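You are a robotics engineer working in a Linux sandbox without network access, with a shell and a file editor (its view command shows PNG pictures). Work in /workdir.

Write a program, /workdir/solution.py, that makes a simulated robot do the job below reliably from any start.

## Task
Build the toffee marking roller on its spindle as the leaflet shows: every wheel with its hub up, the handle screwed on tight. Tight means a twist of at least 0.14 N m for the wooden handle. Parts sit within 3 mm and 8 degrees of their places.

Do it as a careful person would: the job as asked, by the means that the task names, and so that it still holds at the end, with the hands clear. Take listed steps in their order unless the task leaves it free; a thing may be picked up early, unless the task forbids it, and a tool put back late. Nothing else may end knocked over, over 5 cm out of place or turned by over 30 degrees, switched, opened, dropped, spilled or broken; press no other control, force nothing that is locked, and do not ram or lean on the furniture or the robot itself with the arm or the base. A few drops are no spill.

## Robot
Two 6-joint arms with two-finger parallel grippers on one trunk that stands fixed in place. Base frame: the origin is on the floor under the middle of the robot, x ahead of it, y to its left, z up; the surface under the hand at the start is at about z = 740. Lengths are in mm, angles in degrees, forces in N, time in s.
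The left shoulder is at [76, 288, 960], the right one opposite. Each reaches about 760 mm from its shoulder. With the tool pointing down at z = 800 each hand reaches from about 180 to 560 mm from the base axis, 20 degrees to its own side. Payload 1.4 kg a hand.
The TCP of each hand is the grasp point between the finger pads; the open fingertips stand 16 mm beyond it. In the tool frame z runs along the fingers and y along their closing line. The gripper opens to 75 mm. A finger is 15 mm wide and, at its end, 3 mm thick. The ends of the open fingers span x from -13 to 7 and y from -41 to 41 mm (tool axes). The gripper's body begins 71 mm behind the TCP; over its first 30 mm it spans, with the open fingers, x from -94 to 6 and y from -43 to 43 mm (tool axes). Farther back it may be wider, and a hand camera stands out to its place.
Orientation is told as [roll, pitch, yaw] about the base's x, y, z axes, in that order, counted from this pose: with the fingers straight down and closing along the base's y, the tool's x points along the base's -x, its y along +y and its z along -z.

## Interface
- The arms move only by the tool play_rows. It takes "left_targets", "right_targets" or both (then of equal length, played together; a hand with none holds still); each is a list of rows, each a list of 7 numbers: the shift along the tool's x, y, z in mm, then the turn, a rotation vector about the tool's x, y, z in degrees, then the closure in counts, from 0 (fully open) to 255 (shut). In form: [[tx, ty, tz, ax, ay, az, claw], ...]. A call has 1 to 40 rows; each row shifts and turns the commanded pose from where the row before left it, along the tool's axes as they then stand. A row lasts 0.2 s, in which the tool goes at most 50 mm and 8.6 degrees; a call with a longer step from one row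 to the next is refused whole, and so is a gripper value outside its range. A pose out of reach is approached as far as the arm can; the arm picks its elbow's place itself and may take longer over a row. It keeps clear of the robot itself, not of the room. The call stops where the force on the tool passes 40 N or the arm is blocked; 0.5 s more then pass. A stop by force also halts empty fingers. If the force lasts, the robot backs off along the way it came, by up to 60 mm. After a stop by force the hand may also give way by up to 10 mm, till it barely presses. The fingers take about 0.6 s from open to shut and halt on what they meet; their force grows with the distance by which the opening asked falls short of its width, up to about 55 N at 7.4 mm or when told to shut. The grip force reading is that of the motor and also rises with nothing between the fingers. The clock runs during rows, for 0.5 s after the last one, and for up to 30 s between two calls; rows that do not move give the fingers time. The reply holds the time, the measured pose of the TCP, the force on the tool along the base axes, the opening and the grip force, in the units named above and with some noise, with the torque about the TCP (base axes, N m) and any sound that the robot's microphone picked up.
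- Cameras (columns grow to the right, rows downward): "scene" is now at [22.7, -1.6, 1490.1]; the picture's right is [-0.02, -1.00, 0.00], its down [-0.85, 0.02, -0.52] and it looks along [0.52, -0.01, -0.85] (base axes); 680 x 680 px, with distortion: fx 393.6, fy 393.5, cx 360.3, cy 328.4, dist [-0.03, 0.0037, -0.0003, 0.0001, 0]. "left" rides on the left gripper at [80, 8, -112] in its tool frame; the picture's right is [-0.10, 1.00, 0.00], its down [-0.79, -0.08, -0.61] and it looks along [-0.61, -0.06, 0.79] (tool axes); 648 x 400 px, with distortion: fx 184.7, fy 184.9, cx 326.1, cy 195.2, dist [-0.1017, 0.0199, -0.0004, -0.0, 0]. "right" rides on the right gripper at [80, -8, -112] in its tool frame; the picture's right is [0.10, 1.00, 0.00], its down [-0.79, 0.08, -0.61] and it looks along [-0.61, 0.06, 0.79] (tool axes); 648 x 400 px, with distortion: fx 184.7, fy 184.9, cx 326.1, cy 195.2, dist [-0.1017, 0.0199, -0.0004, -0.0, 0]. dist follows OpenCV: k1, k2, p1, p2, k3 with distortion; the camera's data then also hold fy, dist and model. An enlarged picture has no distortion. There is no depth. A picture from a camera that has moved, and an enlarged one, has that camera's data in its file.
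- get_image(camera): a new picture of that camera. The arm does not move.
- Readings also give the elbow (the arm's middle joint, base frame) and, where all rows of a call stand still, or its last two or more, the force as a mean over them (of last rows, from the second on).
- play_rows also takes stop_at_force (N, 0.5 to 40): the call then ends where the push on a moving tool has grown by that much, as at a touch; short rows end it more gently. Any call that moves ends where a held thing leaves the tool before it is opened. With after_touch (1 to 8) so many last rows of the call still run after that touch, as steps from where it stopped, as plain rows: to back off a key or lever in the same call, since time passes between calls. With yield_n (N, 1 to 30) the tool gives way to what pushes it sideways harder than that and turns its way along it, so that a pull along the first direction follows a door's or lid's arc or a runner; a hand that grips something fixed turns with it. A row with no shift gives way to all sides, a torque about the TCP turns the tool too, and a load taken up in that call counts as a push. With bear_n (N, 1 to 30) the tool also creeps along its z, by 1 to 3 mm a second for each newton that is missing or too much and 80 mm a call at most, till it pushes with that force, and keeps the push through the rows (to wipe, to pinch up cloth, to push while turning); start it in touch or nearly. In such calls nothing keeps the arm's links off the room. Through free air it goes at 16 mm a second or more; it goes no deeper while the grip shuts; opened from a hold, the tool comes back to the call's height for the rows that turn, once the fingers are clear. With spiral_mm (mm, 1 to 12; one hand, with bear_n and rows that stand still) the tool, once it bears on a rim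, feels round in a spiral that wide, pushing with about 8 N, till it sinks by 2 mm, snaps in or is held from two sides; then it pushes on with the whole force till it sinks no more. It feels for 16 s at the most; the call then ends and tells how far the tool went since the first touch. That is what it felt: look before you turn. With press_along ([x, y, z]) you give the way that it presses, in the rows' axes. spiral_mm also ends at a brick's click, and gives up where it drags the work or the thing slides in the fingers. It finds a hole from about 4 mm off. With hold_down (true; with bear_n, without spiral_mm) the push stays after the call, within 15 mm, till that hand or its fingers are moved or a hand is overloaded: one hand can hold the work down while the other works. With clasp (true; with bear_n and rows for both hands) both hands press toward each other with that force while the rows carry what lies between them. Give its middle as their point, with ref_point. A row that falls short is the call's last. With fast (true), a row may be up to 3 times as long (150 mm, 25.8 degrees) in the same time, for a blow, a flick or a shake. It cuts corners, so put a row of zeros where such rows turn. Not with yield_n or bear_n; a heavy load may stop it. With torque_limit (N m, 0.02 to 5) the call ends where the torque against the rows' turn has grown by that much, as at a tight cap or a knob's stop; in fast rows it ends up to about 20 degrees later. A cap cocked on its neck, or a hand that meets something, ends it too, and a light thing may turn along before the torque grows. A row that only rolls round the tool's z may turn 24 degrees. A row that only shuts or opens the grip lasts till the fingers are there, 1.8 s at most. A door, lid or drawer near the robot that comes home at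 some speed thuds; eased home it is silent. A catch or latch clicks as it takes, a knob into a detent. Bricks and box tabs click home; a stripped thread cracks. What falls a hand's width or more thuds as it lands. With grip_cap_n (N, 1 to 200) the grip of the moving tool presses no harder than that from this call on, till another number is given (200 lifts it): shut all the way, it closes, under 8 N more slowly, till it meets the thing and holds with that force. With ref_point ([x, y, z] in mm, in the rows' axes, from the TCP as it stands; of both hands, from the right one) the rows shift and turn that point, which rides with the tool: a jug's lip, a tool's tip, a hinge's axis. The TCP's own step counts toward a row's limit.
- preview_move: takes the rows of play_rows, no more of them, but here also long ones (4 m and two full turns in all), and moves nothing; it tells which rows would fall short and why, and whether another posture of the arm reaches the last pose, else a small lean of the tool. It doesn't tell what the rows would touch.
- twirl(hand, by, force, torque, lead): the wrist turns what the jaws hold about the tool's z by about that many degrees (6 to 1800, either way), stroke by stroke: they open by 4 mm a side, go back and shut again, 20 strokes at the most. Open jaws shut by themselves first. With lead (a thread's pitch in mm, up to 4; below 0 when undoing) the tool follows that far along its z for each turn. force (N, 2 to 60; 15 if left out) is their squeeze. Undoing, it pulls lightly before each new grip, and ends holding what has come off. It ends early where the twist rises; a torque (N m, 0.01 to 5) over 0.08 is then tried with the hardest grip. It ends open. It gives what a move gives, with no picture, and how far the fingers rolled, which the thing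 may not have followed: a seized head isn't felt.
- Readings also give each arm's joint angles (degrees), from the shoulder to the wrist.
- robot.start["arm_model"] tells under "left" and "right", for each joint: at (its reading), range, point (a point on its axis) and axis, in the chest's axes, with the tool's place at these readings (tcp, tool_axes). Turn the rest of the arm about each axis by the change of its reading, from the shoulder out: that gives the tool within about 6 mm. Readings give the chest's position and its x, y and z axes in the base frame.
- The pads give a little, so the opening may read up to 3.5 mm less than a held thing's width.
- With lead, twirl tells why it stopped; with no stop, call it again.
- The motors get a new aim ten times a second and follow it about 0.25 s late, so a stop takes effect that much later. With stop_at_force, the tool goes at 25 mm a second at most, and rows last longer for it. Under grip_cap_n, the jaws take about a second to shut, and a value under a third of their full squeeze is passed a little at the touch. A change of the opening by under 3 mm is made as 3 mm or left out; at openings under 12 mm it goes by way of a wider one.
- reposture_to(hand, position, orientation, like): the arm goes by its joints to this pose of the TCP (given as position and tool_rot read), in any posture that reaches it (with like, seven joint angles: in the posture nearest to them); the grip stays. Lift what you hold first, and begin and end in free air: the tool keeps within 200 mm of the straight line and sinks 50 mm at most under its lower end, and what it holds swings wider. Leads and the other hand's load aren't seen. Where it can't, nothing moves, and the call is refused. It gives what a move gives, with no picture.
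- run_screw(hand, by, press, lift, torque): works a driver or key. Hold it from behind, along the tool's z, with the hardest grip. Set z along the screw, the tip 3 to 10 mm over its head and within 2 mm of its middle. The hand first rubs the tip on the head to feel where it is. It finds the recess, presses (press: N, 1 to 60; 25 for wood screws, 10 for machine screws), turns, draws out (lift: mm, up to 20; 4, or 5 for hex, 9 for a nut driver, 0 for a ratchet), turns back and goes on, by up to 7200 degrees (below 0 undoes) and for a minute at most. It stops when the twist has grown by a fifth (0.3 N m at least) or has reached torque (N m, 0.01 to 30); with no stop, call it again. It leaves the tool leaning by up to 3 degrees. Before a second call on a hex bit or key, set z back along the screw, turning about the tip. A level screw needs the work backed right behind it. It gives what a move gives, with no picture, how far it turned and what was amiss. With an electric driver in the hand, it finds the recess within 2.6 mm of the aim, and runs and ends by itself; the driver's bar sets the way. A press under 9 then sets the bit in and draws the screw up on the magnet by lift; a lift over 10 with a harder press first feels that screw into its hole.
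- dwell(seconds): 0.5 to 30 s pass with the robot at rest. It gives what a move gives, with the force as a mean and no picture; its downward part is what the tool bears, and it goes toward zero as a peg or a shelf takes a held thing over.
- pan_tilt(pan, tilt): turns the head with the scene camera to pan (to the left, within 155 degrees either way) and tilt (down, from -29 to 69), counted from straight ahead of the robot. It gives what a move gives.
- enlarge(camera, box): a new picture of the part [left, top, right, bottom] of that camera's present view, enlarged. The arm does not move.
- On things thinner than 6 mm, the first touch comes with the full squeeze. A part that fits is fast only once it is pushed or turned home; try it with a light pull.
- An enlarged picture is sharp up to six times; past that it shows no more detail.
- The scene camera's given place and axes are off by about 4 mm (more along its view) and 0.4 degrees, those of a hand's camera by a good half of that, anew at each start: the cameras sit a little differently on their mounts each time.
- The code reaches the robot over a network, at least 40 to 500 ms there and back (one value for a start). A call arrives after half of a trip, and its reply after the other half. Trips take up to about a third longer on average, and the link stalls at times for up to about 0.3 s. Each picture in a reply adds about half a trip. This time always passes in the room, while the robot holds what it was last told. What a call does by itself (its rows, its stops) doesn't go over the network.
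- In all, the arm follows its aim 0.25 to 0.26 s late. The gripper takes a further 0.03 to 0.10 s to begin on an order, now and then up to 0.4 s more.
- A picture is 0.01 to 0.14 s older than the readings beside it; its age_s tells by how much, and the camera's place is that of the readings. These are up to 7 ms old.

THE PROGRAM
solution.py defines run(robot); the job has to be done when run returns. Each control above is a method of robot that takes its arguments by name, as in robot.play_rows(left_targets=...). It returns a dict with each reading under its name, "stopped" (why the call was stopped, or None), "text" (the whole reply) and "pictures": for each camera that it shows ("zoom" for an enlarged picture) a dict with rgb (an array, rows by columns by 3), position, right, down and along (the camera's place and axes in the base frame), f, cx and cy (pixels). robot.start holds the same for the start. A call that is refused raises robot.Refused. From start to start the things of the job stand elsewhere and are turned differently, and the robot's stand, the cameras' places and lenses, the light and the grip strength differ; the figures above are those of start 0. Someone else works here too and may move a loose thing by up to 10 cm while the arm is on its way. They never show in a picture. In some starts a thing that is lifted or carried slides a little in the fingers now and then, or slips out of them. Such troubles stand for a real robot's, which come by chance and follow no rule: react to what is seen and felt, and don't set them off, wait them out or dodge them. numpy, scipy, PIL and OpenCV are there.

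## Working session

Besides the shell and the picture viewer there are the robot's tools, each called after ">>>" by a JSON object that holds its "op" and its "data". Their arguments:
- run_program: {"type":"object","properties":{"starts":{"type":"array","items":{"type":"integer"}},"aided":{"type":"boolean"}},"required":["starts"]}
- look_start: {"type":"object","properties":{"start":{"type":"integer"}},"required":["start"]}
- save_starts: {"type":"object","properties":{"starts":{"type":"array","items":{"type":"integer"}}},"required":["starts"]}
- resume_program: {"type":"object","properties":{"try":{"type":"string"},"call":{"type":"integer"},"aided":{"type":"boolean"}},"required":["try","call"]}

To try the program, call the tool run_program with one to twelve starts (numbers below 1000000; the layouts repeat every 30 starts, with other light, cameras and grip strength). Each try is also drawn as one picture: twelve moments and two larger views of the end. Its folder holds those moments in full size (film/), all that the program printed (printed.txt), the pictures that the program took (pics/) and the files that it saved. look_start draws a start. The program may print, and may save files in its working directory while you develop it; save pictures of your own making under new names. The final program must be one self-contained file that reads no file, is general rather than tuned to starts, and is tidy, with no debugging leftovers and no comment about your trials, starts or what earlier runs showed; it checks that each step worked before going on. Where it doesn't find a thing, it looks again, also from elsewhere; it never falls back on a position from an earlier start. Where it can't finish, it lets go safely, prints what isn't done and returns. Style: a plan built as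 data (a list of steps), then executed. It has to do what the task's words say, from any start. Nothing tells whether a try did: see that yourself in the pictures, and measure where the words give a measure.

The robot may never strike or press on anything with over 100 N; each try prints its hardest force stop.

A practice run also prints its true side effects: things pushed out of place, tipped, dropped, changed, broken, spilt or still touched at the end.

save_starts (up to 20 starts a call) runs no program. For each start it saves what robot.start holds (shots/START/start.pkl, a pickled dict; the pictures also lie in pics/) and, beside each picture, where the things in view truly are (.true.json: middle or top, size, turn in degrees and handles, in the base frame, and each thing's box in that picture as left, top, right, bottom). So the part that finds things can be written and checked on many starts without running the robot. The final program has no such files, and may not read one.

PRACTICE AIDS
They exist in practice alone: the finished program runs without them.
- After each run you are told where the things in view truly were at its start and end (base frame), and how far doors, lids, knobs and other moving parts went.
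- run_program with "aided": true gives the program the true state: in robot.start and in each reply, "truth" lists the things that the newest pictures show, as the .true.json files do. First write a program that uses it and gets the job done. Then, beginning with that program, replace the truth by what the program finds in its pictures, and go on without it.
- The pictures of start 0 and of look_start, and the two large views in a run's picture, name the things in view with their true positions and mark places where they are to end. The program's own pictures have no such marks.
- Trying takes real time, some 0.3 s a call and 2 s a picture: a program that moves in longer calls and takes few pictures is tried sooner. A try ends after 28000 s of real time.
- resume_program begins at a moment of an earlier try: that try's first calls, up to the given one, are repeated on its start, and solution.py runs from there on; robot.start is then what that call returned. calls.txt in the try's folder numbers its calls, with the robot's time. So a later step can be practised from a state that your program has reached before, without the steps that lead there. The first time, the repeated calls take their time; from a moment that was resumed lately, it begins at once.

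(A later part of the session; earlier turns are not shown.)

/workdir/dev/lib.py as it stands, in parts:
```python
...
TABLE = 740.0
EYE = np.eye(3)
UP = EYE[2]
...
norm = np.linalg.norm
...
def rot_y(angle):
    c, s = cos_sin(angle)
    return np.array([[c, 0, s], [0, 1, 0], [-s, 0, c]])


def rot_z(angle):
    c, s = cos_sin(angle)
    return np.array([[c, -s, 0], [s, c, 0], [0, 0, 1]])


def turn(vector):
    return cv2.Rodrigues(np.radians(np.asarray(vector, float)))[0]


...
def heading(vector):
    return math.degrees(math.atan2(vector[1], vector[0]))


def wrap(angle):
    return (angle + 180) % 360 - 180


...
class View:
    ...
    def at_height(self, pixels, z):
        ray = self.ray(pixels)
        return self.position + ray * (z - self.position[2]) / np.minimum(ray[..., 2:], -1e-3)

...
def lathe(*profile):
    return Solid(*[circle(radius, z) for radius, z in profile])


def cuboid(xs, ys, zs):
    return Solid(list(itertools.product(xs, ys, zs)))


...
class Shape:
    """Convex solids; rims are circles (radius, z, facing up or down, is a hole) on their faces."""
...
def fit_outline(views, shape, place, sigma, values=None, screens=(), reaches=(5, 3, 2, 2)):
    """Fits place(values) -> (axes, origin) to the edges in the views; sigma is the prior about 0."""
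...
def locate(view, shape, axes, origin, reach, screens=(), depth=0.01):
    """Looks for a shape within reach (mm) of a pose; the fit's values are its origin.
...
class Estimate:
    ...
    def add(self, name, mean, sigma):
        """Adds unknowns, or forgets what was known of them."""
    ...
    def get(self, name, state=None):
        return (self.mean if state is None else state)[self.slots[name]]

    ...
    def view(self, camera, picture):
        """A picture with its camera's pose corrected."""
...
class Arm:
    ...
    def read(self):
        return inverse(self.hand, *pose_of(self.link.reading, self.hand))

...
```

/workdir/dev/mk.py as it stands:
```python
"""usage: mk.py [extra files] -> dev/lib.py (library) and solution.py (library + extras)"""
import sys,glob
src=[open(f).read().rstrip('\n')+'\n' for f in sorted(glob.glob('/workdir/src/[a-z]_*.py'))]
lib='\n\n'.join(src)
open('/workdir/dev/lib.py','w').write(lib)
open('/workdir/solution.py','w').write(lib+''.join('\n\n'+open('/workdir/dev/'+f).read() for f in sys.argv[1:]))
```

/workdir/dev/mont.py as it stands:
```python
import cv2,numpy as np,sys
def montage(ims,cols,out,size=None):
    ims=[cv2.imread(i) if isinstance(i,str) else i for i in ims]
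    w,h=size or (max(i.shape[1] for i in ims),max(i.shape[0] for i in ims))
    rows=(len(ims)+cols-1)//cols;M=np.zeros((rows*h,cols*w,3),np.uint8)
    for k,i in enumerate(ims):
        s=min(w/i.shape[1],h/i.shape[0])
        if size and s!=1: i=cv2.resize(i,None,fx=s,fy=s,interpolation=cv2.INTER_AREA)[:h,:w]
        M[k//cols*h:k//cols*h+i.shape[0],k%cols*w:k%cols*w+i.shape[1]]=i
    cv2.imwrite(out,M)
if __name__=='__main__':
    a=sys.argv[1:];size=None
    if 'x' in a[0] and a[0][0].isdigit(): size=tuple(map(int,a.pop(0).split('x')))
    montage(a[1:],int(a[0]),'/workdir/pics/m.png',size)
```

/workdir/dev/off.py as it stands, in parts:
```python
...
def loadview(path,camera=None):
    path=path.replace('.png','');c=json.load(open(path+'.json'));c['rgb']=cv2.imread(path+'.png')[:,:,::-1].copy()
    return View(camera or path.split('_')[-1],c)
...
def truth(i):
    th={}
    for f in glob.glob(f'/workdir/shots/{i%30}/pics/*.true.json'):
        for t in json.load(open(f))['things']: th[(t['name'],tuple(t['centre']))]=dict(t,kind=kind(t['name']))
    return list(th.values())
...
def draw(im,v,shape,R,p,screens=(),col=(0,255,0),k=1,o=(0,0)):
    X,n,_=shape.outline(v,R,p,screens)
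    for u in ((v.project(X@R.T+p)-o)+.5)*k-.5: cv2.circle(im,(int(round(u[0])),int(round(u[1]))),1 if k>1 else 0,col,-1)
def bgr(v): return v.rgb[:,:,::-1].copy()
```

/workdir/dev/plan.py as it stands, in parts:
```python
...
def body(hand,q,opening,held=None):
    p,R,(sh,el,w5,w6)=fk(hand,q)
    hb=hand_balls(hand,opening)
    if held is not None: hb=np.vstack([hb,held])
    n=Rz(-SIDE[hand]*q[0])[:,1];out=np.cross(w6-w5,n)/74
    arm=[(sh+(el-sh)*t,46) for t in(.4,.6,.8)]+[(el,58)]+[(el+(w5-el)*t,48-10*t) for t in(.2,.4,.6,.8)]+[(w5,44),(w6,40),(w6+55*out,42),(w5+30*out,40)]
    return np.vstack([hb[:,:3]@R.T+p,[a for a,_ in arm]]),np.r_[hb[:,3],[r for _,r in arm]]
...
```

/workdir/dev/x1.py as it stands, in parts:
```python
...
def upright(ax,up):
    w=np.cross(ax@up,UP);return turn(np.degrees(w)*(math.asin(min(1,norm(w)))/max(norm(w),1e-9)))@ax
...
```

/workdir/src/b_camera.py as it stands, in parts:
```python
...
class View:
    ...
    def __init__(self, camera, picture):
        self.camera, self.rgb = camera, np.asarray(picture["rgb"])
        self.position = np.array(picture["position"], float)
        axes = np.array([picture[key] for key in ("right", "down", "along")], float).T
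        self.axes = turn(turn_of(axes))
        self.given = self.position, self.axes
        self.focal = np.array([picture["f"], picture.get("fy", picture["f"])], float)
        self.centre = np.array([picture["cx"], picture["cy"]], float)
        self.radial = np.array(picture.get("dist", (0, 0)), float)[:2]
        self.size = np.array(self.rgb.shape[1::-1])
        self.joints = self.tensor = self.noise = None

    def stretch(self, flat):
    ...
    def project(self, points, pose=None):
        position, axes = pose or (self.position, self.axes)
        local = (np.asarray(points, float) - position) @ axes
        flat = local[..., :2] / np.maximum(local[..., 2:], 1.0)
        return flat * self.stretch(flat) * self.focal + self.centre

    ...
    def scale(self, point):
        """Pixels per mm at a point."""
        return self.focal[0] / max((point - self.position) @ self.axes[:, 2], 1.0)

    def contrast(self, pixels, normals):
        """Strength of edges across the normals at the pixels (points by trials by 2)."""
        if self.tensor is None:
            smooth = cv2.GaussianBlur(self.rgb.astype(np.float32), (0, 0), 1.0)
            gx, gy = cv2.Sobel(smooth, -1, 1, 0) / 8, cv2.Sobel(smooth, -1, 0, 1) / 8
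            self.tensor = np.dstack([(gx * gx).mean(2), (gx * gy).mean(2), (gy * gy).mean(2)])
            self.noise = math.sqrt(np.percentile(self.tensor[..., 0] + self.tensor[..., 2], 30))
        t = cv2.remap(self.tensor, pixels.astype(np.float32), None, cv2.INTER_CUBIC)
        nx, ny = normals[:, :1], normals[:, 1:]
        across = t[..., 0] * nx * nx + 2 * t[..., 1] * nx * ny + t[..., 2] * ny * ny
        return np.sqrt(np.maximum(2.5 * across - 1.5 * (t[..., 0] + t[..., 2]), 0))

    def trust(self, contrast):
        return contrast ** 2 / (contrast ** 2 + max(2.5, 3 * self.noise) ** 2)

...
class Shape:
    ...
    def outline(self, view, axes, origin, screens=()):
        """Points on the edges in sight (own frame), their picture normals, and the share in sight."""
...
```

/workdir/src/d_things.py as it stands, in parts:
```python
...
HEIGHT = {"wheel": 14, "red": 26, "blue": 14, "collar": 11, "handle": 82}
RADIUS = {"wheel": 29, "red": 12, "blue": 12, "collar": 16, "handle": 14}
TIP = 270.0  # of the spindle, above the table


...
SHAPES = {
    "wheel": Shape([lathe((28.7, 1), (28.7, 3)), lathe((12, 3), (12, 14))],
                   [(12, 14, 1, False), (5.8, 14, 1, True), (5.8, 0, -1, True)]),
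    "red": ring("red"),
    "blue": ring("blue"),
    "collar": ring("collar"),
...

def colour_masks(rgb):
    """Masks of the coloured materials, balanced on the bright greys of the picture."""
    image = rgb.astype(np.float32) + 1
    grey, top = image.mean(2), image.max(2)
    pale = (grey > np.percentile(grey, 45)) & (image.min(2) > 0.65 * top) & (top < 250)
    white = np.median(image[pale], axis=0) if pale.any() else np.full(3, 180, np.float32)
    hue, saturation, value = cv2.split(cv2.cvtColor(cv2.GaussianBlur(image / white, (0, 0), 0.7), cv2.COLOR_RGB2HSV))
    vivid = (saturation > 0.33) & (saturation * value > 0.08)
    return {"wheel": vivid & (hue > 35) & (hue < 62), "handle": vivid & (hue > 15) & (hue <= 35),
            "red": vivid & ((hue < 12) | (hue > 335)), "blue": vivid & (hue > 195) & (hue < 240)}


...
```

View /workdir/pics/m.png

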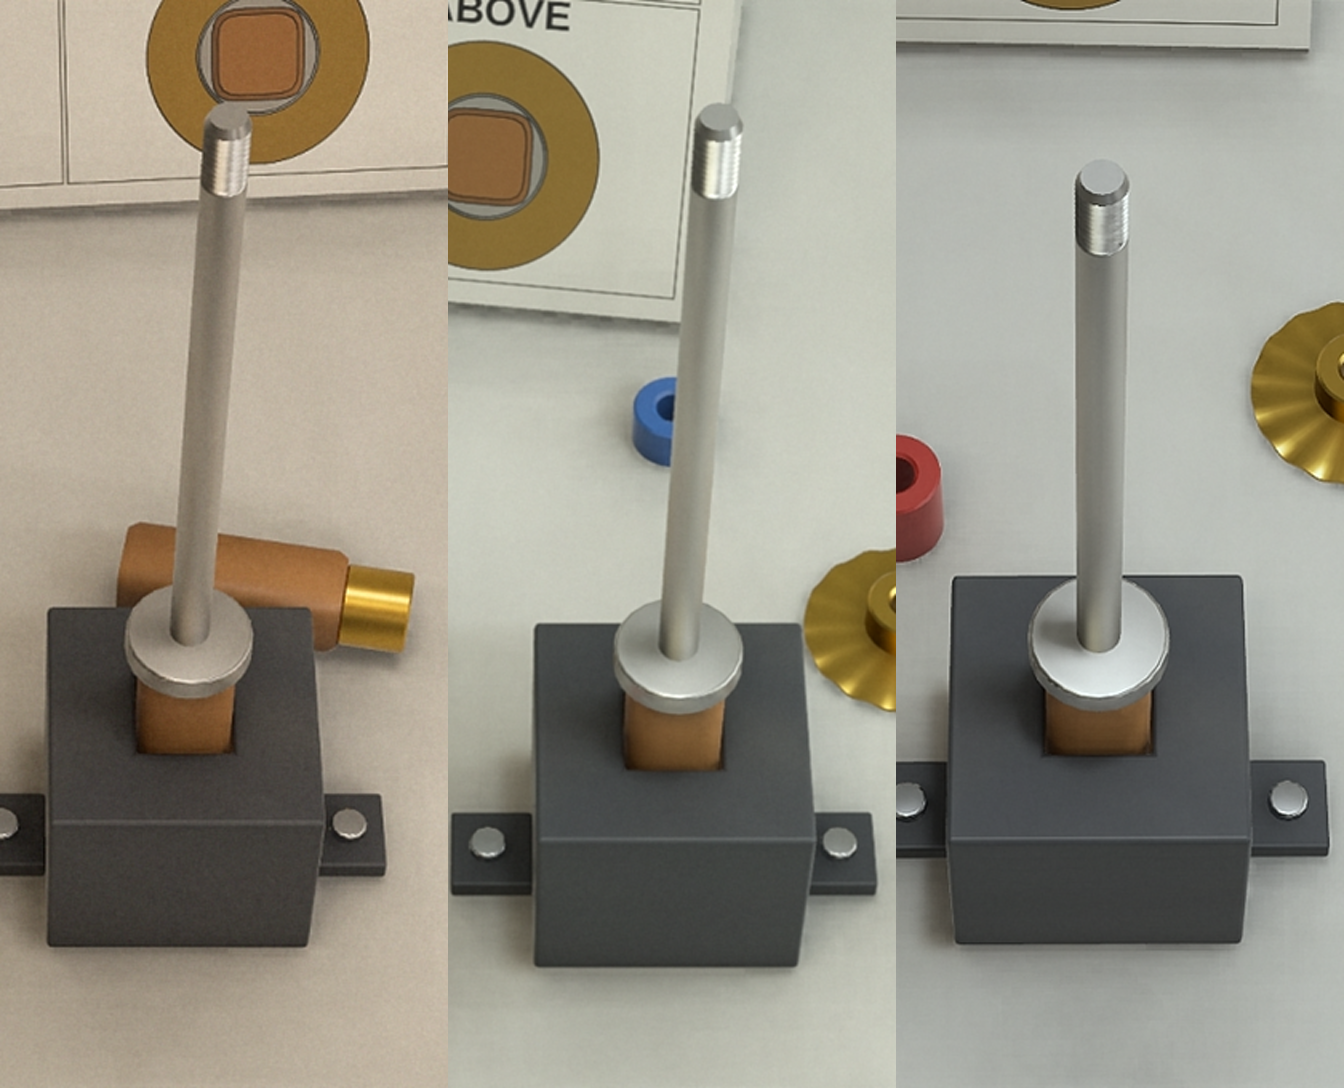

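```bash
cd /workdir/dev; cat > s2.py <<'E'
from off import *
from scipy.optimize import minimize
SP={1:(530,-50),2:(530,-50),5:(430,0),9:(380,0),11:(430,0),14:(380,0),16:(580,0),18:(580,-100),22:(380,0),29:(380,0)}
def stand(p): return Shape([cuboid((-p[0],p[0]),(-p[1],p[1]),(0,p[2])),cuboid((-p[3],p[3]),(-p[4],p[4]),(0,p[5])),lathe((p[6],p[7]),(p[6],94)),lathe((p[8],94),(p[8],269),(4,270))],[(p[6],94,1,False)])
p0=np.array([35,35,58,13,58,4,16,89,5.])
V={s:loadview(f'/workdir/runs/008_start{s}/pics/013_zoom','scene') for s in SP}
def run(p,show=False):
    sh=stand(p);J=[];R=[];ims=[]
    for s,v in V.items():
        O=np.array([*SP[s],740.])
        f=locate(v,sh,EYE,O,15,depth=8)
        if show:
            print(s,f.values-O,round(f.score,2));im=bgr(v);draw(im,v,sh,EYE,f.values);ims.append(im[:,180:500])
        R.append(f.score)
    if show: montage(ims[:5],5,'/workdir/pics/m.png')
    return np.mean(R)
p=p0.copy();best=run(p)
for it in range(2):
  for i in range(len(p)):
    for d in((1,-1) if it==0 else(.5,-.5)):
        while True:
            q=p.copy();q[i]+=d*(.3 if i==8 else 1);sc=run(q)
            if sc>best+.002: p,best=q,sc
            else: break
print(p,best);run(p,True)
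E
time python3 s2.py; grep -h leaflet ../runs/0*/printed.txt | head; python3 - <<'E'
import pickle,glob
for f in sorted(glob.glob('/workdir/runs/01*/log.pkl')):
    for n,k,r,p in pickle.load(open(f,'rb')):
        t=[t for t in r.get('truth') or [] if 'leaflet' in t['name']]
        if t: print(f,t[0]);break
E
```

```text
[36.  35.5 58.5 12.  58.   4.  16.  87.5  5. ] 0.6554897229643902
1 [-1.85 -1.63 -2.81] 0.62
2 [13.61  1.88 -3.74] 0.83
5 [ 2.65  1.18 -8.19] 0.62
9 [ 16.46   0.27 -21.62] 0.78
11 [  9.14   9.42 -11.07] 0.56
14 [ 16.57  -0.52 -12.61] 0.7
16 [ 9.04 -2.53 -5.74] 0.67
18 [ 7.34  1.72 -7.86] 0.83
22 [  6.78  -4.63 -11.3 ] 0.78
29 [12.57 -8.83  9.2 ] 0.16
/workdir/runs/011_start0/log.pkl {'name': 'marking roller leaflet', 'centre': [840.0, 96.0, 873.0], 'size': [420.0, 193.0, 265.0], 'yaw': -86.0, 'tilt': 0, 'foot_top_z': [740.0, 1005.0]}
/workdir/runs/013_start0/log.pkl {'name': 'marking roller leaflet', 'centre': [840.0, 96.0, 873.0], 'size': [420.0, 193.0, 265.0], 'yaw': -86.0, 'tilt': 0, 'foot_top_z': [740.0, 1005.0]}
/workdir/runs/014_start0/log.pkl {'name': 'marking roller leaflet', 'centre': [840.0, 96.0, 873.0], 'size': [420.0, 193.0, 265.0], 'yaw': -86.0, 'tilt': 0, 'foot_top_z': [740.0, 1005.0]}
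/workdir/runs/015_start0/log.pkl {'name': 'marking roller leaflet', 'centre': [840.0, 96.0, 873.0], 'size': [420.0, 193.0, 265.0], 'yaw': -86.0, 'tilt': 0, 'foot_top_z': [740.0, 1005.0]}
/workdir/runs/016_start0/log.pkl {'name': 'marking roller leaflet', 'centre': [840.0, 96.0, 873.0], 'size': [420.0, 193.0, 265.0], 'yaw': -86.0, 'tilt': 0, 'foot_top_z': [740.0, 1005.0]}
/workdir/runs/017_start0/log.pkl {'name': 'marking roller leaflet', 'centre': [840.0, 96.0, 873.0], 'size': [420.0, 193.0, 265.0], 'yaw': -86.0, 'tilt': 0, 'foot_top_z': [740.0, 1005.0]}
real	0m6.697s
user	0m7.034s
sys	0m0.335s
```

View /workdir/pics/m.png

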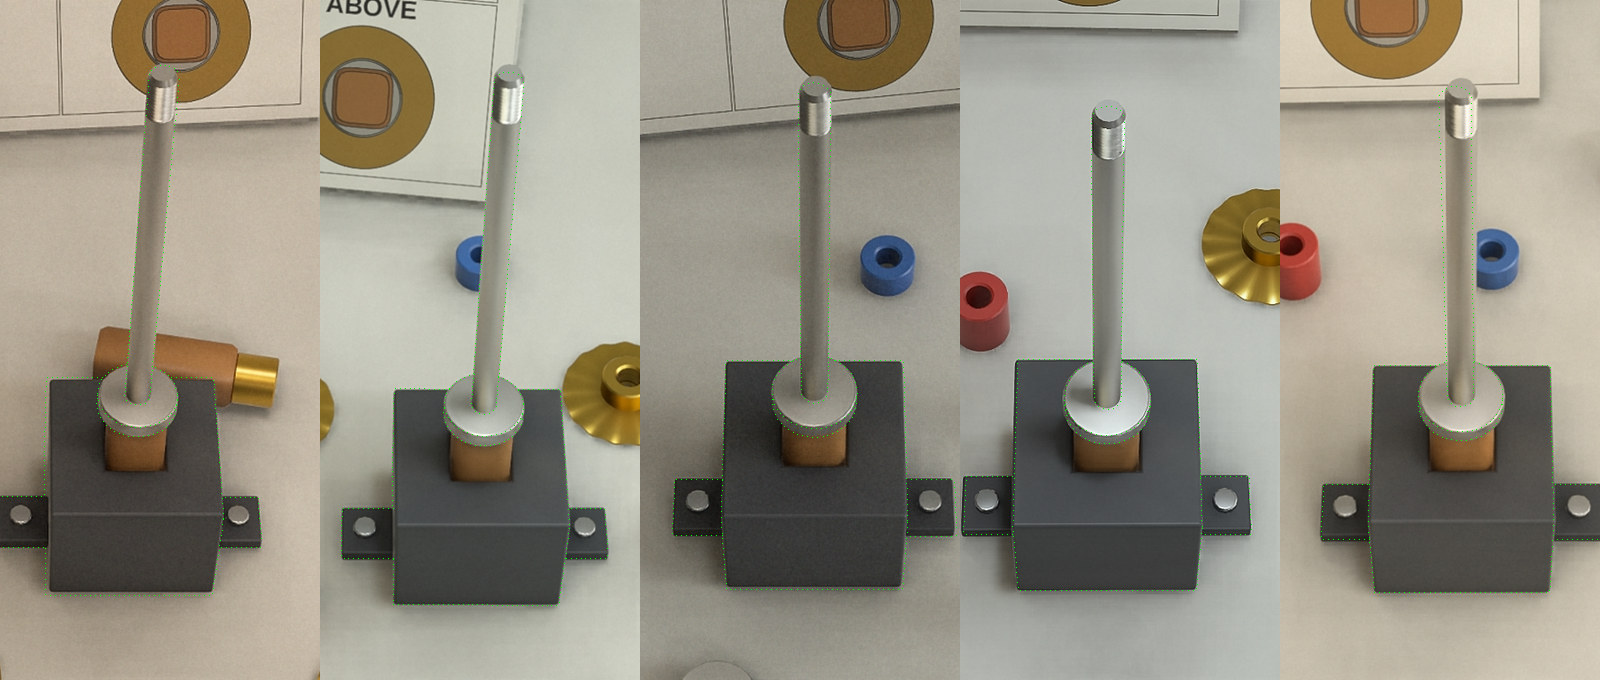

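```bash
cd /workdir/dev; cat > s2.py <<'E'
from off import *
SP={1:(530,-50),2:(530,-50),5:(430,0),9:(380,0),11:(430,0),14:(380,0),16:(580,0),18:(580,-100),22:(380,0)}
def stand(p): return Shape([cuboid((-p[0],p[0]),(-p[1],p[1]),(0,p[2])),cuboid((-p[3],p[3]),(-p[4],p[4]),(0,p[5])),lathe((p[6],p[7]),(p[6],94)),lathe((p[8],94),(p[8],269),(4,270))],[(p[6],94,1,False)])
p0=np.array([35,35,58,12,58,4,16,88,5.])
V={s:loadview(f'/workdir/runs/008_start{s}/pics/013_zoom','scene') for s in SP}
sig=np.array([.3,.3,.3,3,3,4.5]);X={}
def place(v,O,x):
    R=v.axes@turn(x[:3])@v.axes.T
    return R,v.position+R@(O-v.position)+v.axes@x[3:]
def run(p,show=False):
    sh=stand(p);R=[];ims=[]
    for s,v in V.items():
        O=np.array([*SP[s],740.])
        if s not in X:
            f=locate(v,sh,EYE,O,15);X[s]=np.r_[0,0,0,(f.values-O)@v.axes]
        f=fit_outline([v],sh,lambda x:place(v,O,x),sig,X[s],reaches=(6,4,3,2,2) if show else (3,2))
        if show:
            X[s]=f.values;print(s,f.values,round(f.score,2));im=bgr(v);draw(im,v,sh,*place(v,O,f.values));ims.append(im[:,180:500])
        R.append(f.score-.002*((f.values/sig)**2).sum())
    if show: montage(ims[:5],5,'/workdir/pics/m.png')
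    return np.mean(R)
run(p0,True);p=p0.copy();best=run(p)
for it in range(3):
  for i in range(len(p)):
    for d in(.5,-.5):
        while True:
            q=p.copy();q[i]+=d*(.3 if i==8 else 1);sc=run(q)
            if sc>best+.001: p,best=q,sc
            else: break
print(p,best);run(p,True)
E
time python3 s2.py
```

```text
1 [-0.02  0.37 -0.1  -2.96  2.75  5.09] 0.8
2 [ 0.45  0.01 -0.17 -2.51 -1.73 -2.01] 0.81
5 [-0.02 -0.23  0.    1.87  1.15  1.5 ] 0.78
9 [ 0.5  -0.36 -0.12  3.89  2.58  4.98] 0.8
11 [ 0.24 -0.57  0.05 -0.99  0.7  -2.46] 0.8
14 [ 0.82 -0.36 -0.14  4.62  1.77 -3.37] 0.79
16 [0.37 0.02 0.3  1.51 1.06 9.2 ] 0.82
18 [ 0.16 -0.05  0.01 -2.26  1.8  -0.46] 0.81
22 [ 0.27  0.06  0.1   3.91  2.59 -0.81] 0.78
[35.  35.  59.  12.  57.5  4.5 16.  87.5  5. ] 0.8463966269280656
1 [-0.15  0.35 -0.06 -2.55  0.74  7.35] 0.86
2 [ 0.27 -0.03 -0.14 -1.92 -4.41  0.36] 0.86
5 [-0.16 -0.23 -0.01  1.78 -0.38  5.62] 0.83
9 [ 0.31 -0.35 -0.12  3.83  0.74  9.22] 0.86
11 [ 0.1  -0.57  0.04 -1.09 -0.7   1.84] 0.86
14 [ 0.64 -0.35 -0.15  4.54  0.04  0.91] 0.84
16 [ 0.21  0.03  0.31  1.39 -1.54 13.06] 0.87
18 [ 0.1  -0.06  0.04 -2.15  0.61 -0.04] 0.88
22 [0.11 0.08 0.11 3.75 1.14 3.54] 0.84
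real	0m3.495s
user	0m3.534s
sys	0m0.138s
```

```bash
cd /workdir; python3 - <<'E'
import re
s=open('src/b_camera.py').read()
s=s.replace("        self.joints = self.tensor = self.noise = None\n","        self.joints = self.tool = self.tensor = self.noise = None\n")
s=s.replace('''    def contrast(self, pixels, normals):''','''    def cover(self, screens):
        """The mask of what the screens hide."""
        mask = np.zeros(self.rgb.shape[:2], np.uint8)
        for solid, axes, origin, grow in screens:
            hull = cv2.convexHull(self.project(solid.points @ axes.T + origin).clip(-9000, 9000).round().astype(np.int32))
            cv2.fillConvexPoly(mask, hull, 1)
            cv2.polylines(mask, [hull], True, 1, 1 + round(2 * grow * min(self.scale(origin), 10)))
        return mask > 0

    def contrast(self, pixels, normals):''')
s+='''

def grid_around(centre, reach_x, reach_y, step):
    """Points on a level grid, rows by columns by 3."""
    xs, ys = (np.arange(-reach, reach + step / 2, step) for reach in (reach_x, reach_y))
    return np.stack(np.meshgrid(xs, ys, [0.0], indexing="ij"), -1)[:, :, 0] + centre


def sweep(view, shape, axes, grid, screens=()):
    """The share of a shape's outline that lies on edges, with its origin at each point of a grid."""
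    points, normals, _ = shape.outline(view, axes, grid.mean((0, 1)), screens)
    every = max(1, len(points) // 50)
    votes = [view.trust(view.contrast(view.project(grid + axes @ point), normal[None]))
             for point, normal in zip(points[::every], normals[::every])]
    return np.mean(votes or [0 * grid[..., 0]], axis=0)


def peak(scores):
    return np.unravel_index(scores.argmax(), scores.shape)
'''
open('src/b_camera.py','w').write(s)
E
cd dev; python3 mk.py; cat > s3.py <<'E'
from off import *
import time
SP={1:(530,-50),2:(530,-50),5:(430,0),9:(380,0),11:(430,0),14:(380,0),16:(580,0),18:(580,-100),22:(380,0),29:(380,50)}
def leaf(H): return Shape([cuboid((0,1),(-210,210),(0,H))])
ims=[]
for s,S in SP.items():
    v=loadview(f'/workdir/runs/008_start{s}/pics/010_scene');z=loadview(f'/workdir/runs/008_start{s}/pics/014_zoom','scene');t=time.time()
    G=grid_around(np.array([S[0]+220,S[1]+60,740.]),80,260,6)
    res=[(lambda sc:(sc.max(),yaw,G[peak(sc)]))(sweep(v,leaf(297),rot_z(yaw)@rot_y(27),G)) for yaw in range(-15,16,3)]
    sc,yaw,P=max(res,key=lambda r:r[0]);t=time.time()-t
    out=[]
    for H in(297,):
        pl=lambda x:(rot_z(yaw+x[2])@rot_y(27+x[3]),P+(x[0],x[1],x[4]))
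        f=fit_outline([z],leaf(H),pl,(10,10,3,5,5),reaches=(8,6,4,3,2));out.append((round(f.score,2),f.values))
    print(s,round(t,2),round(sc,2),yaw,P-(*S,0),out)
    im=bgr(z);draw(im,z,leaf(297),*pl(f.values),col=(0,0,255));ims.append(im[100:560,100:])
montage(ims[:9],3,'/workdir/pics/m.png')
E
python3 s3.py
```

```text
1 0.18 0.86 3 [236. 106. 740.] [(np.float64(0.85), array([-15.24,  -2.88,   0.76,   5.78,   9.32]))]
2 0.24 0.73 -9 [206. 196. 740.] [(np.float64(0.54), array([ 1.42, -1.68,  2.27,  3.3 , -1.95]))]
5 0.19 0.82 9 [200. 118. 740.] [(np.float64(0.83), array([-7.94,  1.05, -1.91,  1.59,  4.57]))]
9 0.22 0.76 0 [254. 148. 740.] [(np.float64(0.73), array([-0.16,  1.95, -1.23,  0.48, -0.93]))]
11 0.18 0.73 3 [224. 184. 740.] [(np.float64(0.7), array([-9.7 ,  0.71, -1.66,  0.38,  5.55]))]
14 0.21 0.78 0 [236. 178. 740.] [(np.float64(0.55), array([-4.64,  2.02, -1.01,  2.26, -0.63]))]
16 0.18 0.84 0 [194. 196. 740.] [(np.float64(0.85), array([-16.7 ,   0.42,  -1.71,   5.29,   9.45]))]
18 0.22 0.7 0 [242. 160. 740.] [(np.float64(0.86), array([-10.01,  -0.47,   0.8 ,   3.13,   5.29]))]
22 0.17 0.76 3 [248. 190. 740.] [(np.float64(0.87), array([-23.52,   1.93,  -2.38,   4.89,  14.72]))]
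29 0.21 0.36 -3 [ 158. -188.  740.] [(np.float64(0.26), array([-7.92,  8.45, -3.98, -0.47, -0.5 ]))]
```

```bash
cd /workdir/dev; cat >> s3.py <<'E'
for lean in(22,25,28,31,34):
    row=[]
    for H in(280,285,290,295,300):
        sc=[]
        for s,S in list(SP.items())[:9]:
            z=loadview(f'/workdir/runs/008_start{s}/pics/014_zoom','scene');P,yaw=RES[s]
            pl=lambda x:(rot_z(yaw+x[2])@rot_y(lean),P+(x[0],x[1],0))
            sc.append(fit_outline([z],leaf(H),pl,(20,20,5),reaches=(10,8,6,4,3,2)).score)
        row.append(np.mean(sc))
    print(lean,np.array(row))
montage([ims[0],ims[1],ims[5],'/workdir/runs/008_start29/pics/010_scene.png'],4,'/workdir/pics/m.png',(450,400))
E
sed -i 's/^ims=\[\]/ims=[];RES={}/; s/    out=\[\]/    out=[];RES[s]=P,yaw/' s3.py; python3 s3.py | tail -5; cat ../runs/008_start29/printed.txt | head -5
```

```text
22 [0.5  0.51 0.47 0.46 0.52]
25 [0.56 0.51 0.51 0.5  0.6 ]
28 [0.6  0.54 0.52 0.51 0.62]
31 [0.57 0.52 0.52 0.55 0.59]
34 [0.54 0.5  0.51 0.54 0.55]
grip left 255 0.0 39.4 2.2
grip right 255 0.0 36.2 7.1
[500. -48.] 2.2394128
```

View /workdir/pics/m.png

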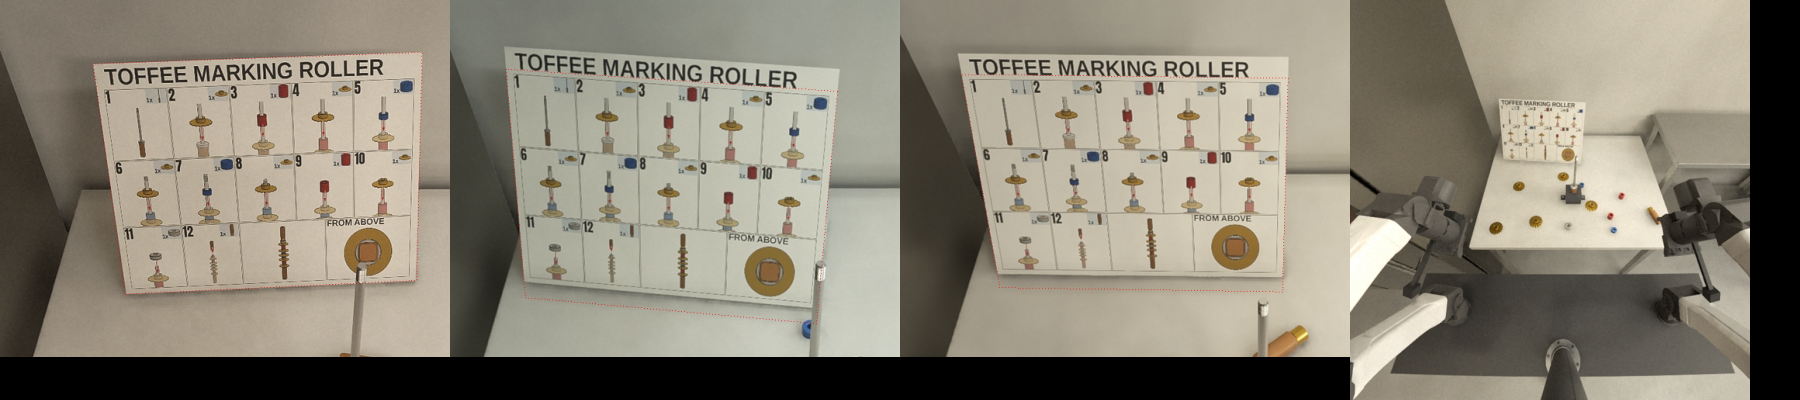

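```bash
cd /workdir/dev; cat > s4.py <<'E'
from off import *
SP={1:(530,-50),16:(580,0),22:(380,0),5:(430,0),18:(580,-100)}
I={1:(236-15,106-3,3.8),16:(194-17,196,-1.7),22:(248-23,192,.6),5:(192,119,7),18:(232,160,.8)}
def leaf(H): return Shape([cuboid((0,1),(-210,210),(0,H))])
F={}
for s,S in SP.items():
    z=loadview(f'/workdir/runs/008_start{s}/pics/014_zoom','scene');P=np.array([S[0]+I[s][0],S[1]+I[s][1],748.]);yaw=I[s][2]
    pl=lambda x:(rot_z(yaw+x[2])@rot_y(31+x[3]),P+(x[0],x[1],x[4]))
    f=fit_outline([z],leaf(297),pl,(20,20,5,10,20),reaches=(8,6,4,3,2,2,2));R,O=pl(f.values);print(s,round(f.score,2),O-(*S,0),31+f.values[3],f.spread,O+R@(0,0,297))
    F[s]=z,R,O
ims=[]
for s in(1,22):
    z,R,O=F[s];Y,Z=np.meshgrid(np.arange(220,-220,-.5),np.arange(307,-10,-.5));uv=z.project(np.dstack([0*Y,Y,Z])@R.T+O).astype(np.float32)
    ims.append(cv2.remap(bgr(z),uv,None,cv2.INTER_CUBIC))
montage(ims,2,'/workdir/pics/m.png')
E
python3 s4.py
```

```text
1 0.83 [219.89 103.27 749.99] 33.114117479189886 [0.9  0.31 0.09 0.45 0.75] [911.8   63.82 998.75]
16 0.85 [176.79 196.45 749.85] 32.468895210540694 [0.77 0.22 0.08 0.38 0.62] [ 916.16  191.71 1000.42]
22 0.75 [233.96 191.98 742.27] 28.062770341739515 [0.51 0.24 0.09 0.24 0.46] [ 753.67  193.58 1004.35]
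5 0.83 [191.95 119.05 744.64] 28.61714430432484 [0.55 0.25 0.09 0.24 0.38] [ 763.11  136.6  1005.36]
18 0.86 [231.79 159.52 745.43] 30.214302248366057 [0.76 0.23 0.09 0.39 0.54] [ 961.24   61.63 1002.09]
```

View /workdir/pics/m.png

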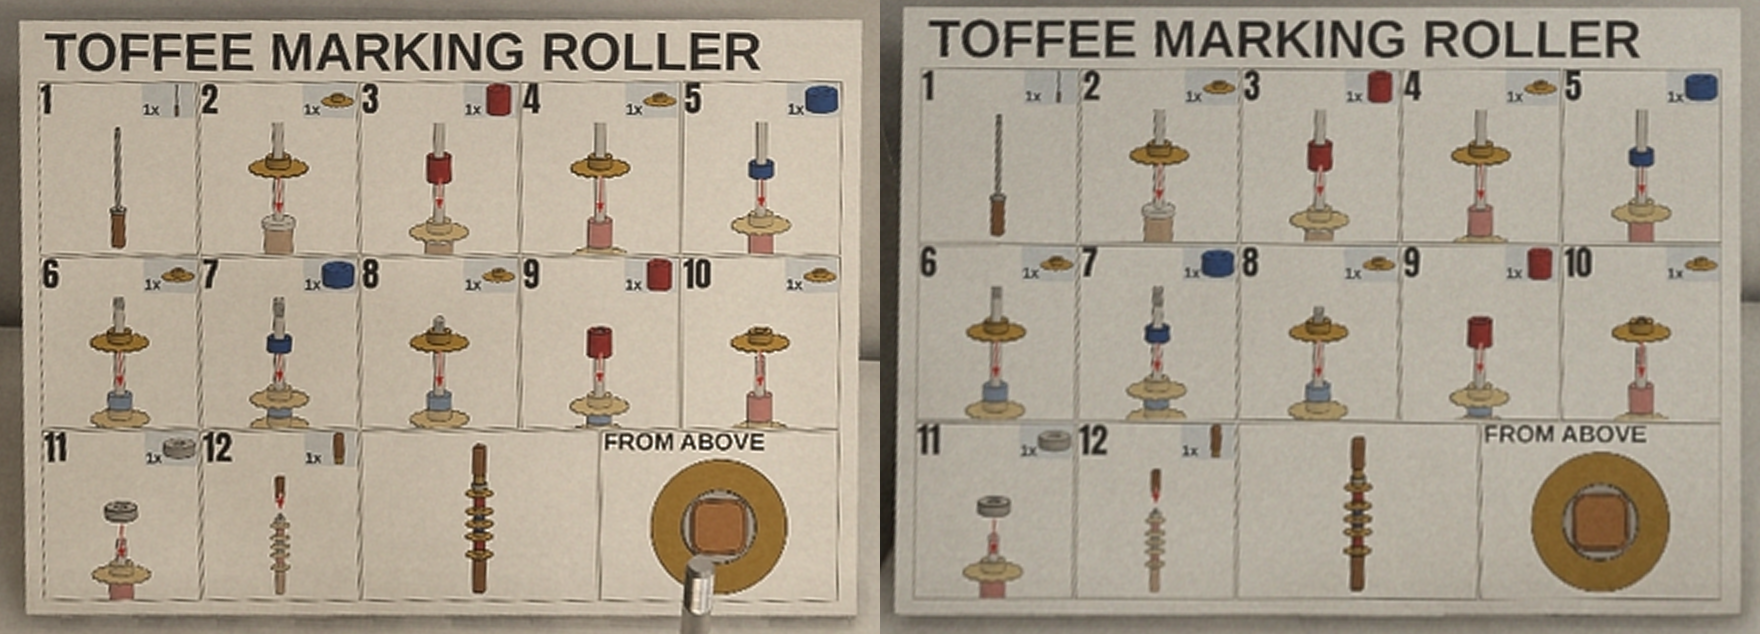

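```bash
cd /workdir; python3 - <<'E'
s=open('src/d_things.py').read()
s=s.replace('''TIP = 270.0  # of the spindle, above the table
''','''FLANGE, TIP = 94.0, 270.0  # of the spindle, above the table
TABLE_TOP = np.array([(-240, -425), (460, 425)])  # its corners, from the spindle
''')
s=s.replace('''

def colour_masks(rgb):''','''ROD = lathe((5, FLANGE), (5, TIP - 1.2), (3.8, TIP))
STAND = Shape([cuboid((-35, 35), (-35, 35), (0, 58.5)), cuboid((-12, 12), (-57.5, 57.5), (0, 4.5)),
               cuboid((-11.5, 11.5), (-11.5, 11.5), (58, 88)), lathe((16, 87.5), (16, FLANGE)), ROD],
              [(16, FLANGE, 1, False)])
SHEET = Shape([cuboid((0, 1), (-210, 210), (5, 302))])
PANELS = [((120 - 80 * column, 200 - 80 * column), (185 - 86.5 * row, 271.5 - 86.5 * row))
          for row in range(2) for column in range(5)]
LEAFLET = Shape(SHEET.solids + [cuboid((-1, 0), ys, zs) for ys, zs in PANELS[::2]])
LEAFLET_LEAN = rot_y(29)


def resting_pose(kind, place, yaw):
    """Axes and foot of a part at a place on the table: upright, or lying with its top towards yaw."""
    if yaw is None:
        return EYE, place
    axes = rot_z(yaw) @ rot_y(90)
    return axes, place + UP * min(RADIUS[kind], 12) - axes[:, 2] * HEIGHT[kind] / 2


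def colour_masks(rgb):''')
open('src/d_things.py','w').write(s)
E
git -C /workdir status >/dev/null 2>&1 || true
mv src/e_motion.py src/f_motion.py
cat > src/e_finding.py <<'E'
# ---------------------------------------------------------------------------------------------
# Finding things in a picture
# ---------------------------------------------------------------------------------------------


@dataclass(eq=False)
class Find:
    """A part seen at a place on the table; yaw is None where it stands upright."""
    kind: str
    place: np.ndarray
    yaw: object
    score: float

    @property
    def pose(self):
        return resting_pose(self.kind, self.place, self.yaw)


def sample(image, pixels):
    return cv2.remap(image.astype(np.float32), pixels.astype(np.float32), None, cv2.INTER_LINEAR)


def guess_stand(view):
    """The place of the darkest block with bright table to both of its sides."""
    grid = grid_around(np.array([520, 0, TABLE + 30]), 300, 340, 4)
    grey = sample(cv2.blur(view.rgb.mean(2), (3, 3)), view.project(grid))
    beside = cv2.blur(grey, (5, 15))
    scores = np.minimum(np.roll(beside, 20, 1), np.roll(beside, -20, 1)) / (cv2.blur(grey, (15, 15)) + 5)
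    return grid[peak(scores)] - 30 * UP


def fit_stand(view, origin, screens=()):
    """Fits the stand, leaving room for a camera that is a little off; gives the score and the pose."""
    def place(values):
        return turn(values[3:]), origin + values[:3]

    fit = fit_outline([view], STAND, place, (6, 6, 4, 1, 1, 3), screens=screens, reaches=(8, 6, 4, 3, 2, 2))
    return fit.score, place(fit.values)


def sweep_leaflet(view, shape, grid, yaws):
    """The place and yaw at which the leaflet fits best."""
    scores = np.array([sweep(view, shape, rot_z(yaw) @ LEAFLET_LEAN, grid) for yaw in yaws])
    best = peak(scores)
    return grid[best[1:]], yaws[best[0]]


def spacers_shown(view, axes, origin):
    """The colours of the spacers that the leaflet's steps add, or None where one is not clear."""
    masks, colours = colour_masks(view.rgb), []
    for ys, zs in PANELS[2::2]:
        y, z = np.meshgrid(np.arange(ys[0] - 10, ys[1]), np.arange(zs[1] - 45, zs[1] + 5))
        pixels = view.project(np.dstack([0 * y, y, z]) @ axes.T + origin)
        (less, _), (more, colour) = sorted((sample(masks[kind], pixels).sum(), kind) for kind in ("red", "blue"))
        if more < 60 + 3 * less:
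            return None
        colours.append(colour)
    return colours


def fit_part(view, kind, guess, yaws, reach, screens):
    """The best fit of a part near a place on the table, starting from each of some yaws."""
    grid = grid_around(guess, reach, reach, max(reach / 20, 1.5 / view.scale(guess)))
    scores = []
    for yaw in yaws:
        axes, foot = resting_pose(kind, np.zeros(3), yaw)
        scores.append(sweep(view, SHAPES[kind], axes, grid + foot, screens))
    best = peak(np.array(scores))

    def find(values, score=0.0):
        yaw = yaws[best[0]]
        return Find(kind, grid[best[1:]] + (*values[:2], 0), yaw if yaw is None else yaw + values[2], score)

    fit = fit_outline([view], SHAPES[kind], lambda values: find(values).pose, (10, 10, 10), screens=screens)
    return find(fit.values, fit.score if fit.seen > 0.2 else 0.0)


def colour_share(view, masks, hidden, find):
    """How much of a found part shows its own colours."""
    body, *others = (view.cover([screen]) for screen in SHAPES[find.kind].screens(*find.pose, 0)[::-1])
    if find.kind == "collar":
        return 1 - np.any(list(masks.values()), axis=0)[body].mean()
    patches = [(masks[find.kind], body & ~hidden)] + [(masks["wheel"], other & ~body & ~hidden) for other in others]
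    return min([mask[patch].mean() for mask, patch in patches if patch.sum() > 0.04 * body.sum()] or [0.0])


def filled(mask):
    mask = cv2.morphologyEx(mask.astype(np.uint8), cv2.MORPH_CLOSE, np.ones((3, 3)))
    return cv2.drawContours(mask, cv2.findContours(mask, cv2.RETR_EXTERNAL, cv2.CHAIN_APPROX_NONE)[0], -1, 1, -1) > 0


def long_ways(view, mask, place):
    """Both headings along the stretch of a mask around a place."""
    spots = view.at_height(np.argwhere(mask)[:, ::-1], TABLE + 14)[:, :2]
    spots = spots[norm(spots - place[:2], axis=1) < 60]
    along = heading(np.linalg.eigh(np.cov(spots.T))[1][:, 1])
    return along, along + 180


def coloured_parts(view, on_table, screens):
    """Wheels, spacers and the handle: patches of their colours that their outlines fit."""
    masks = {kind: filled(mask) for kind, mask in colour_masks(view.rgb).items()}
    hidden, finds = view.cover(screens), []
    for kind in ("handle", "wheel", "red", "blue"):
        open_patches = masks[kind] & ~hidden
        for _ in range(14):
            depth = cv2.distanceTransform(open_patches.astype(np.uint8), cv2.DIST_L2, 3)
            pixel = peak(depth)[::-1]
            guess = view.at_height(pixel, TABLE + 10) - 10 * UP
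            if depth.max() < max(2, 2.5 * view.scale(guess)):
                break
            tries = []
            if on_table(guess) and kind == "handle":
                tries = [fit_part(view, kind, guess, way + np.arange(-18, 19, 6), 36, screens)
                         for way in long_ways(view, open_patches, guess)]
            elif on_table(guess):
                tries = [fit_part(view, kind, guess, [None], RADIUS[kind], screens)]
            tries = [find for find in tries if find.score > 0.25 and colour_share(view, masks, hidden, find) > 0.65]
            open_patches &= norm(np.indices(depth.shape).T - pixel, axis=2).T > 2 * depth.max()
            if tries:
                finds.append(max(tries, key=lambda find: find.score))
                screens = [*screens, *SHAPES[kind].screens(*finds[-1].pose, 2)]
                hidden = view.cover(screens)
                open_patches &= ~hidden
    return finds


def grey_parts(view, on_table, screens, middle, reach):
    """The collar: its outline is tried all over the table."""
    grid = grid_around(middle, reach, reach, 2.5)
    pixels = view.project(grid + 5 * UP)
    hidden = view.cover(screens)
    scores = sweep(view, SHAPES["collar"], EYE, grid) * on_table(grid) * (sample(~hidden, pixels) > 0.5)
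    masks, finds = colour_masks(view.rgb), []
    for _ in range(6):
        guess = grid[peak(scores)]
        scores *= norm(grid - guess, axis=2) > 20
        find = fit_part(view, "collar", guess, [None], 4, screens)
        if find.score > 0.45 and colour_share(view, masks, hidden, find) > 0.8:
            finds.append(find)
    return sorted(finds, key=lambda find: -find.score)[:1]
E
cd dev; python3 mk.py; cat > s5.py <<'E'
from off import *
import time
ims=[]
for s in(1,2,5,9,11,14,16,18,22,29):
    L=lambda n:loadview(f'/workdir/runs/008_start{s}/pics/{n}','scene');t=time.time()
    v,z=L('010_scene'),L('013_zoom');g=guess_stand(v);G=grid_around(g,36,36,1.2);o=G[peak(sweep(z,STAND,EYE,G))];sc,(R,O)=fit_stand(z,o)
    P,yaw=sweep_leaflet(v,SHEET,grid_around(o+(220,60,0),80,260,6),np.arange(-15,16,3));z=L('014_zoom')
    P,yaw=sweep_leaflet(z,LEAFLET,grid_around(P,50,16,2),yaw+np.arange(-4,5.));A=rot_z(yaw)@LEAFLET_LEAN
    print(s,g-o,o,round(sc,2),P-o,yaw,spacers_shown(z,A,P),round(time.time()-t,2))
    im=bgr(z);draw(im,z,LEAFLET,A,P,col=(0,0,255));ims.append(im[130:530,130:])
    on=lambda p:((p[...,:2]-o[:2]>TABLE_TOP[0])&(p[...,:2]-o[:2]<TABLE_TOP[1])).all(-1)
    scr=STAND.screens(EYE,o,3)+SHEET.screens(A,P,3);T=[t for t in truth(s) if t['kind']!='spindle'];seen=set()
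    for n,y in(('011_zoom',200),('012_zoom',-200)):
        z=L(n);t=time.time();F=coloured_parts(z,on,scr);F+=grey_parts(z,on,scr+[x for f in F for x in SHAPES[f.kind].screens(*f.pose,2)],o+(35,y,0),290);out=[]
        for f in F:
            j=min(range(len(T)),key=lambda j:norm(T[j]['centre'][:2]-f.place[:2]));d=norm(T[j]['centre'][:2]-f.place[:2]);ok=d<22 and T[j]['kind']==f.kind
            if ok: seen.add(j)
            out.append(f"{f.kind[0]}{f.score:.2f}"+('' if ok else f'!!{f.place}')+('' if f.yaw is None else f"/{wrap(f.yaw-T[j]['yaw']-180):.0f}"))
        print('    ',*out,round(time.time()-t,1))
    print('    missed',[(t['kind'],t['centre']) for j,t in enumerate(T) if j not in seen])
montage(ims,5,'/workdir/pics/m.png',(370,270))
E
python3 s5.py
```

```text
1 [-18.    3.6   0. ] [526.  -51.6 740. ] 0.86 [228. 104.   0.] 4.0 ['red', 'blue', 'blue', 'red'] 0.48
     w0.83 w0.79 w0.79 1.7
     h0.77/1 w0.85 w0.85 r0.85 r0.87 b0.89 b0.87 c0.71 0.9
    missed []
2 [36. 36.  0.] [448. 300. 740.] 0.0 [ 324. -158.    0.] -7.0 ['red', 'blue', 'blue', 'red'] 0.41
     w0.74 w0.69 w0.76 r0.89 3.0
     w0.81 w0.79 b0.91 0.8
    missed [('wheel', [492.0, 322.0, 747.0]), ('blue', [681.0, -58.0, 747.0]), ('red', [421.0, -392.0, 753.0]), ('collar', [371.0, -252.0, 745.0]), ('handle', [516.0, -176.0, 752.0])]
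5 [-16.8   2.4   0. ] [428.8   1.6 740. ] 0.82 [192. 118.   0.] 7.0 ['red', 'blue', 'blue', 'red'] 0.47
     h0.57/0 w0.75 w0.79 w0.77 b0.90 c0.64 0.9
     h0.61/1 w0.86 w0.87 r0.85 r0.81 b0.85 b0.86 c0.64 0.9
    missed []
9 [-13.2  -0.    0. ] [385.2   0.  740. ] 0.84 [246. 152.   0.] -2.0 ['red', 'blue', 'blue', 'red'] 0.5
     w0.77 w0.79 w0.79 w0.75 r0.89 r0.90 b0.87 1.0
     w0.85 r0.88 b0.87 b0.90 c0.74 3.8
    missed [('handle', [559.0, -262.0, 752.0])]
11 [-16.8   7.2   0. ] [432.8   8.8 740. ] 0.85 [220. 184.   0.] 1.0 ['red', 'blue', 'blue', 'red'] 0.45
     h0.67/-0 w0.77 w0.75 w0.77 w0.77 r0.86 b0.89 1.0
     w0.80 w0.81 r0.86 b0.89 b0.87 c0.74 0.7
    missed []
14 [-14.4   8.4   0. ] [390.4  -0.4 740. ] 0.84 [240. 176.   0.] 3.0 ['red', 'blue', 'blue', 'red'] 0.45
     w0.69 w0.67 w0.69 w0.74 1.7
     h0.73/0 w0.74 r0.91 r0.90 b0.91 b0.88 c0.71 0.8
    missed []
16 [-16.8   2.4   0. ] [584.8  -2.4 740. ] 0.85 [176. 198.   0.] -2.0 ['red', 'blue', 'blue', 'red'] 0.45
     w0.79 w0.81 w0.84 w0.77 b0.84 0.7
     h0.57/-1 w0.85 w0.85 r0.81 r0.82 b0.85 c0.73 0.9
    missed []
18 [-21.6   9.6   0. ] [581.6 -97.6 740. ] 0.86 [226. 150.   0.] 0.0 ['red', 'blue', 'blue', 'red'] 0.49
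     w0.77 w0.80 w0.80 w0.79 r0.88 r0.91 0.7
     h0.78/0 w0.88 w0.83 b0.92 b0.91 c0.76 0.9
    missed []
22 [-13.2   4.8   0. ] [381.2  -4.8 740. ] 0.82 [236. 198.   0.] 1.0 ['red', 'blue', 'blue', 'red'] 0.46
     w0.76 w0.77 w0.82 w0.78 0.7
     h0.65/-1 w0.83 r0.86 r0.83 b0.85 c0.67 0.8
    missed [('blue', [533.0, 1.0, 747.0])]
29 [-18.    4.8   0. ] [530.  -52.8 740. ] 0.85 [240. 162.   0.] -5.0 ['red', 'blue', 'blue', 'red'] 0.47
     w0.79 w0.80 w0.81 w0.84 c0.70 0.9
     h0.53/1 w0.83 w0.94 r0.83 r0.82 b0.86 b0.89 c0.73 1.0
    missed []
```

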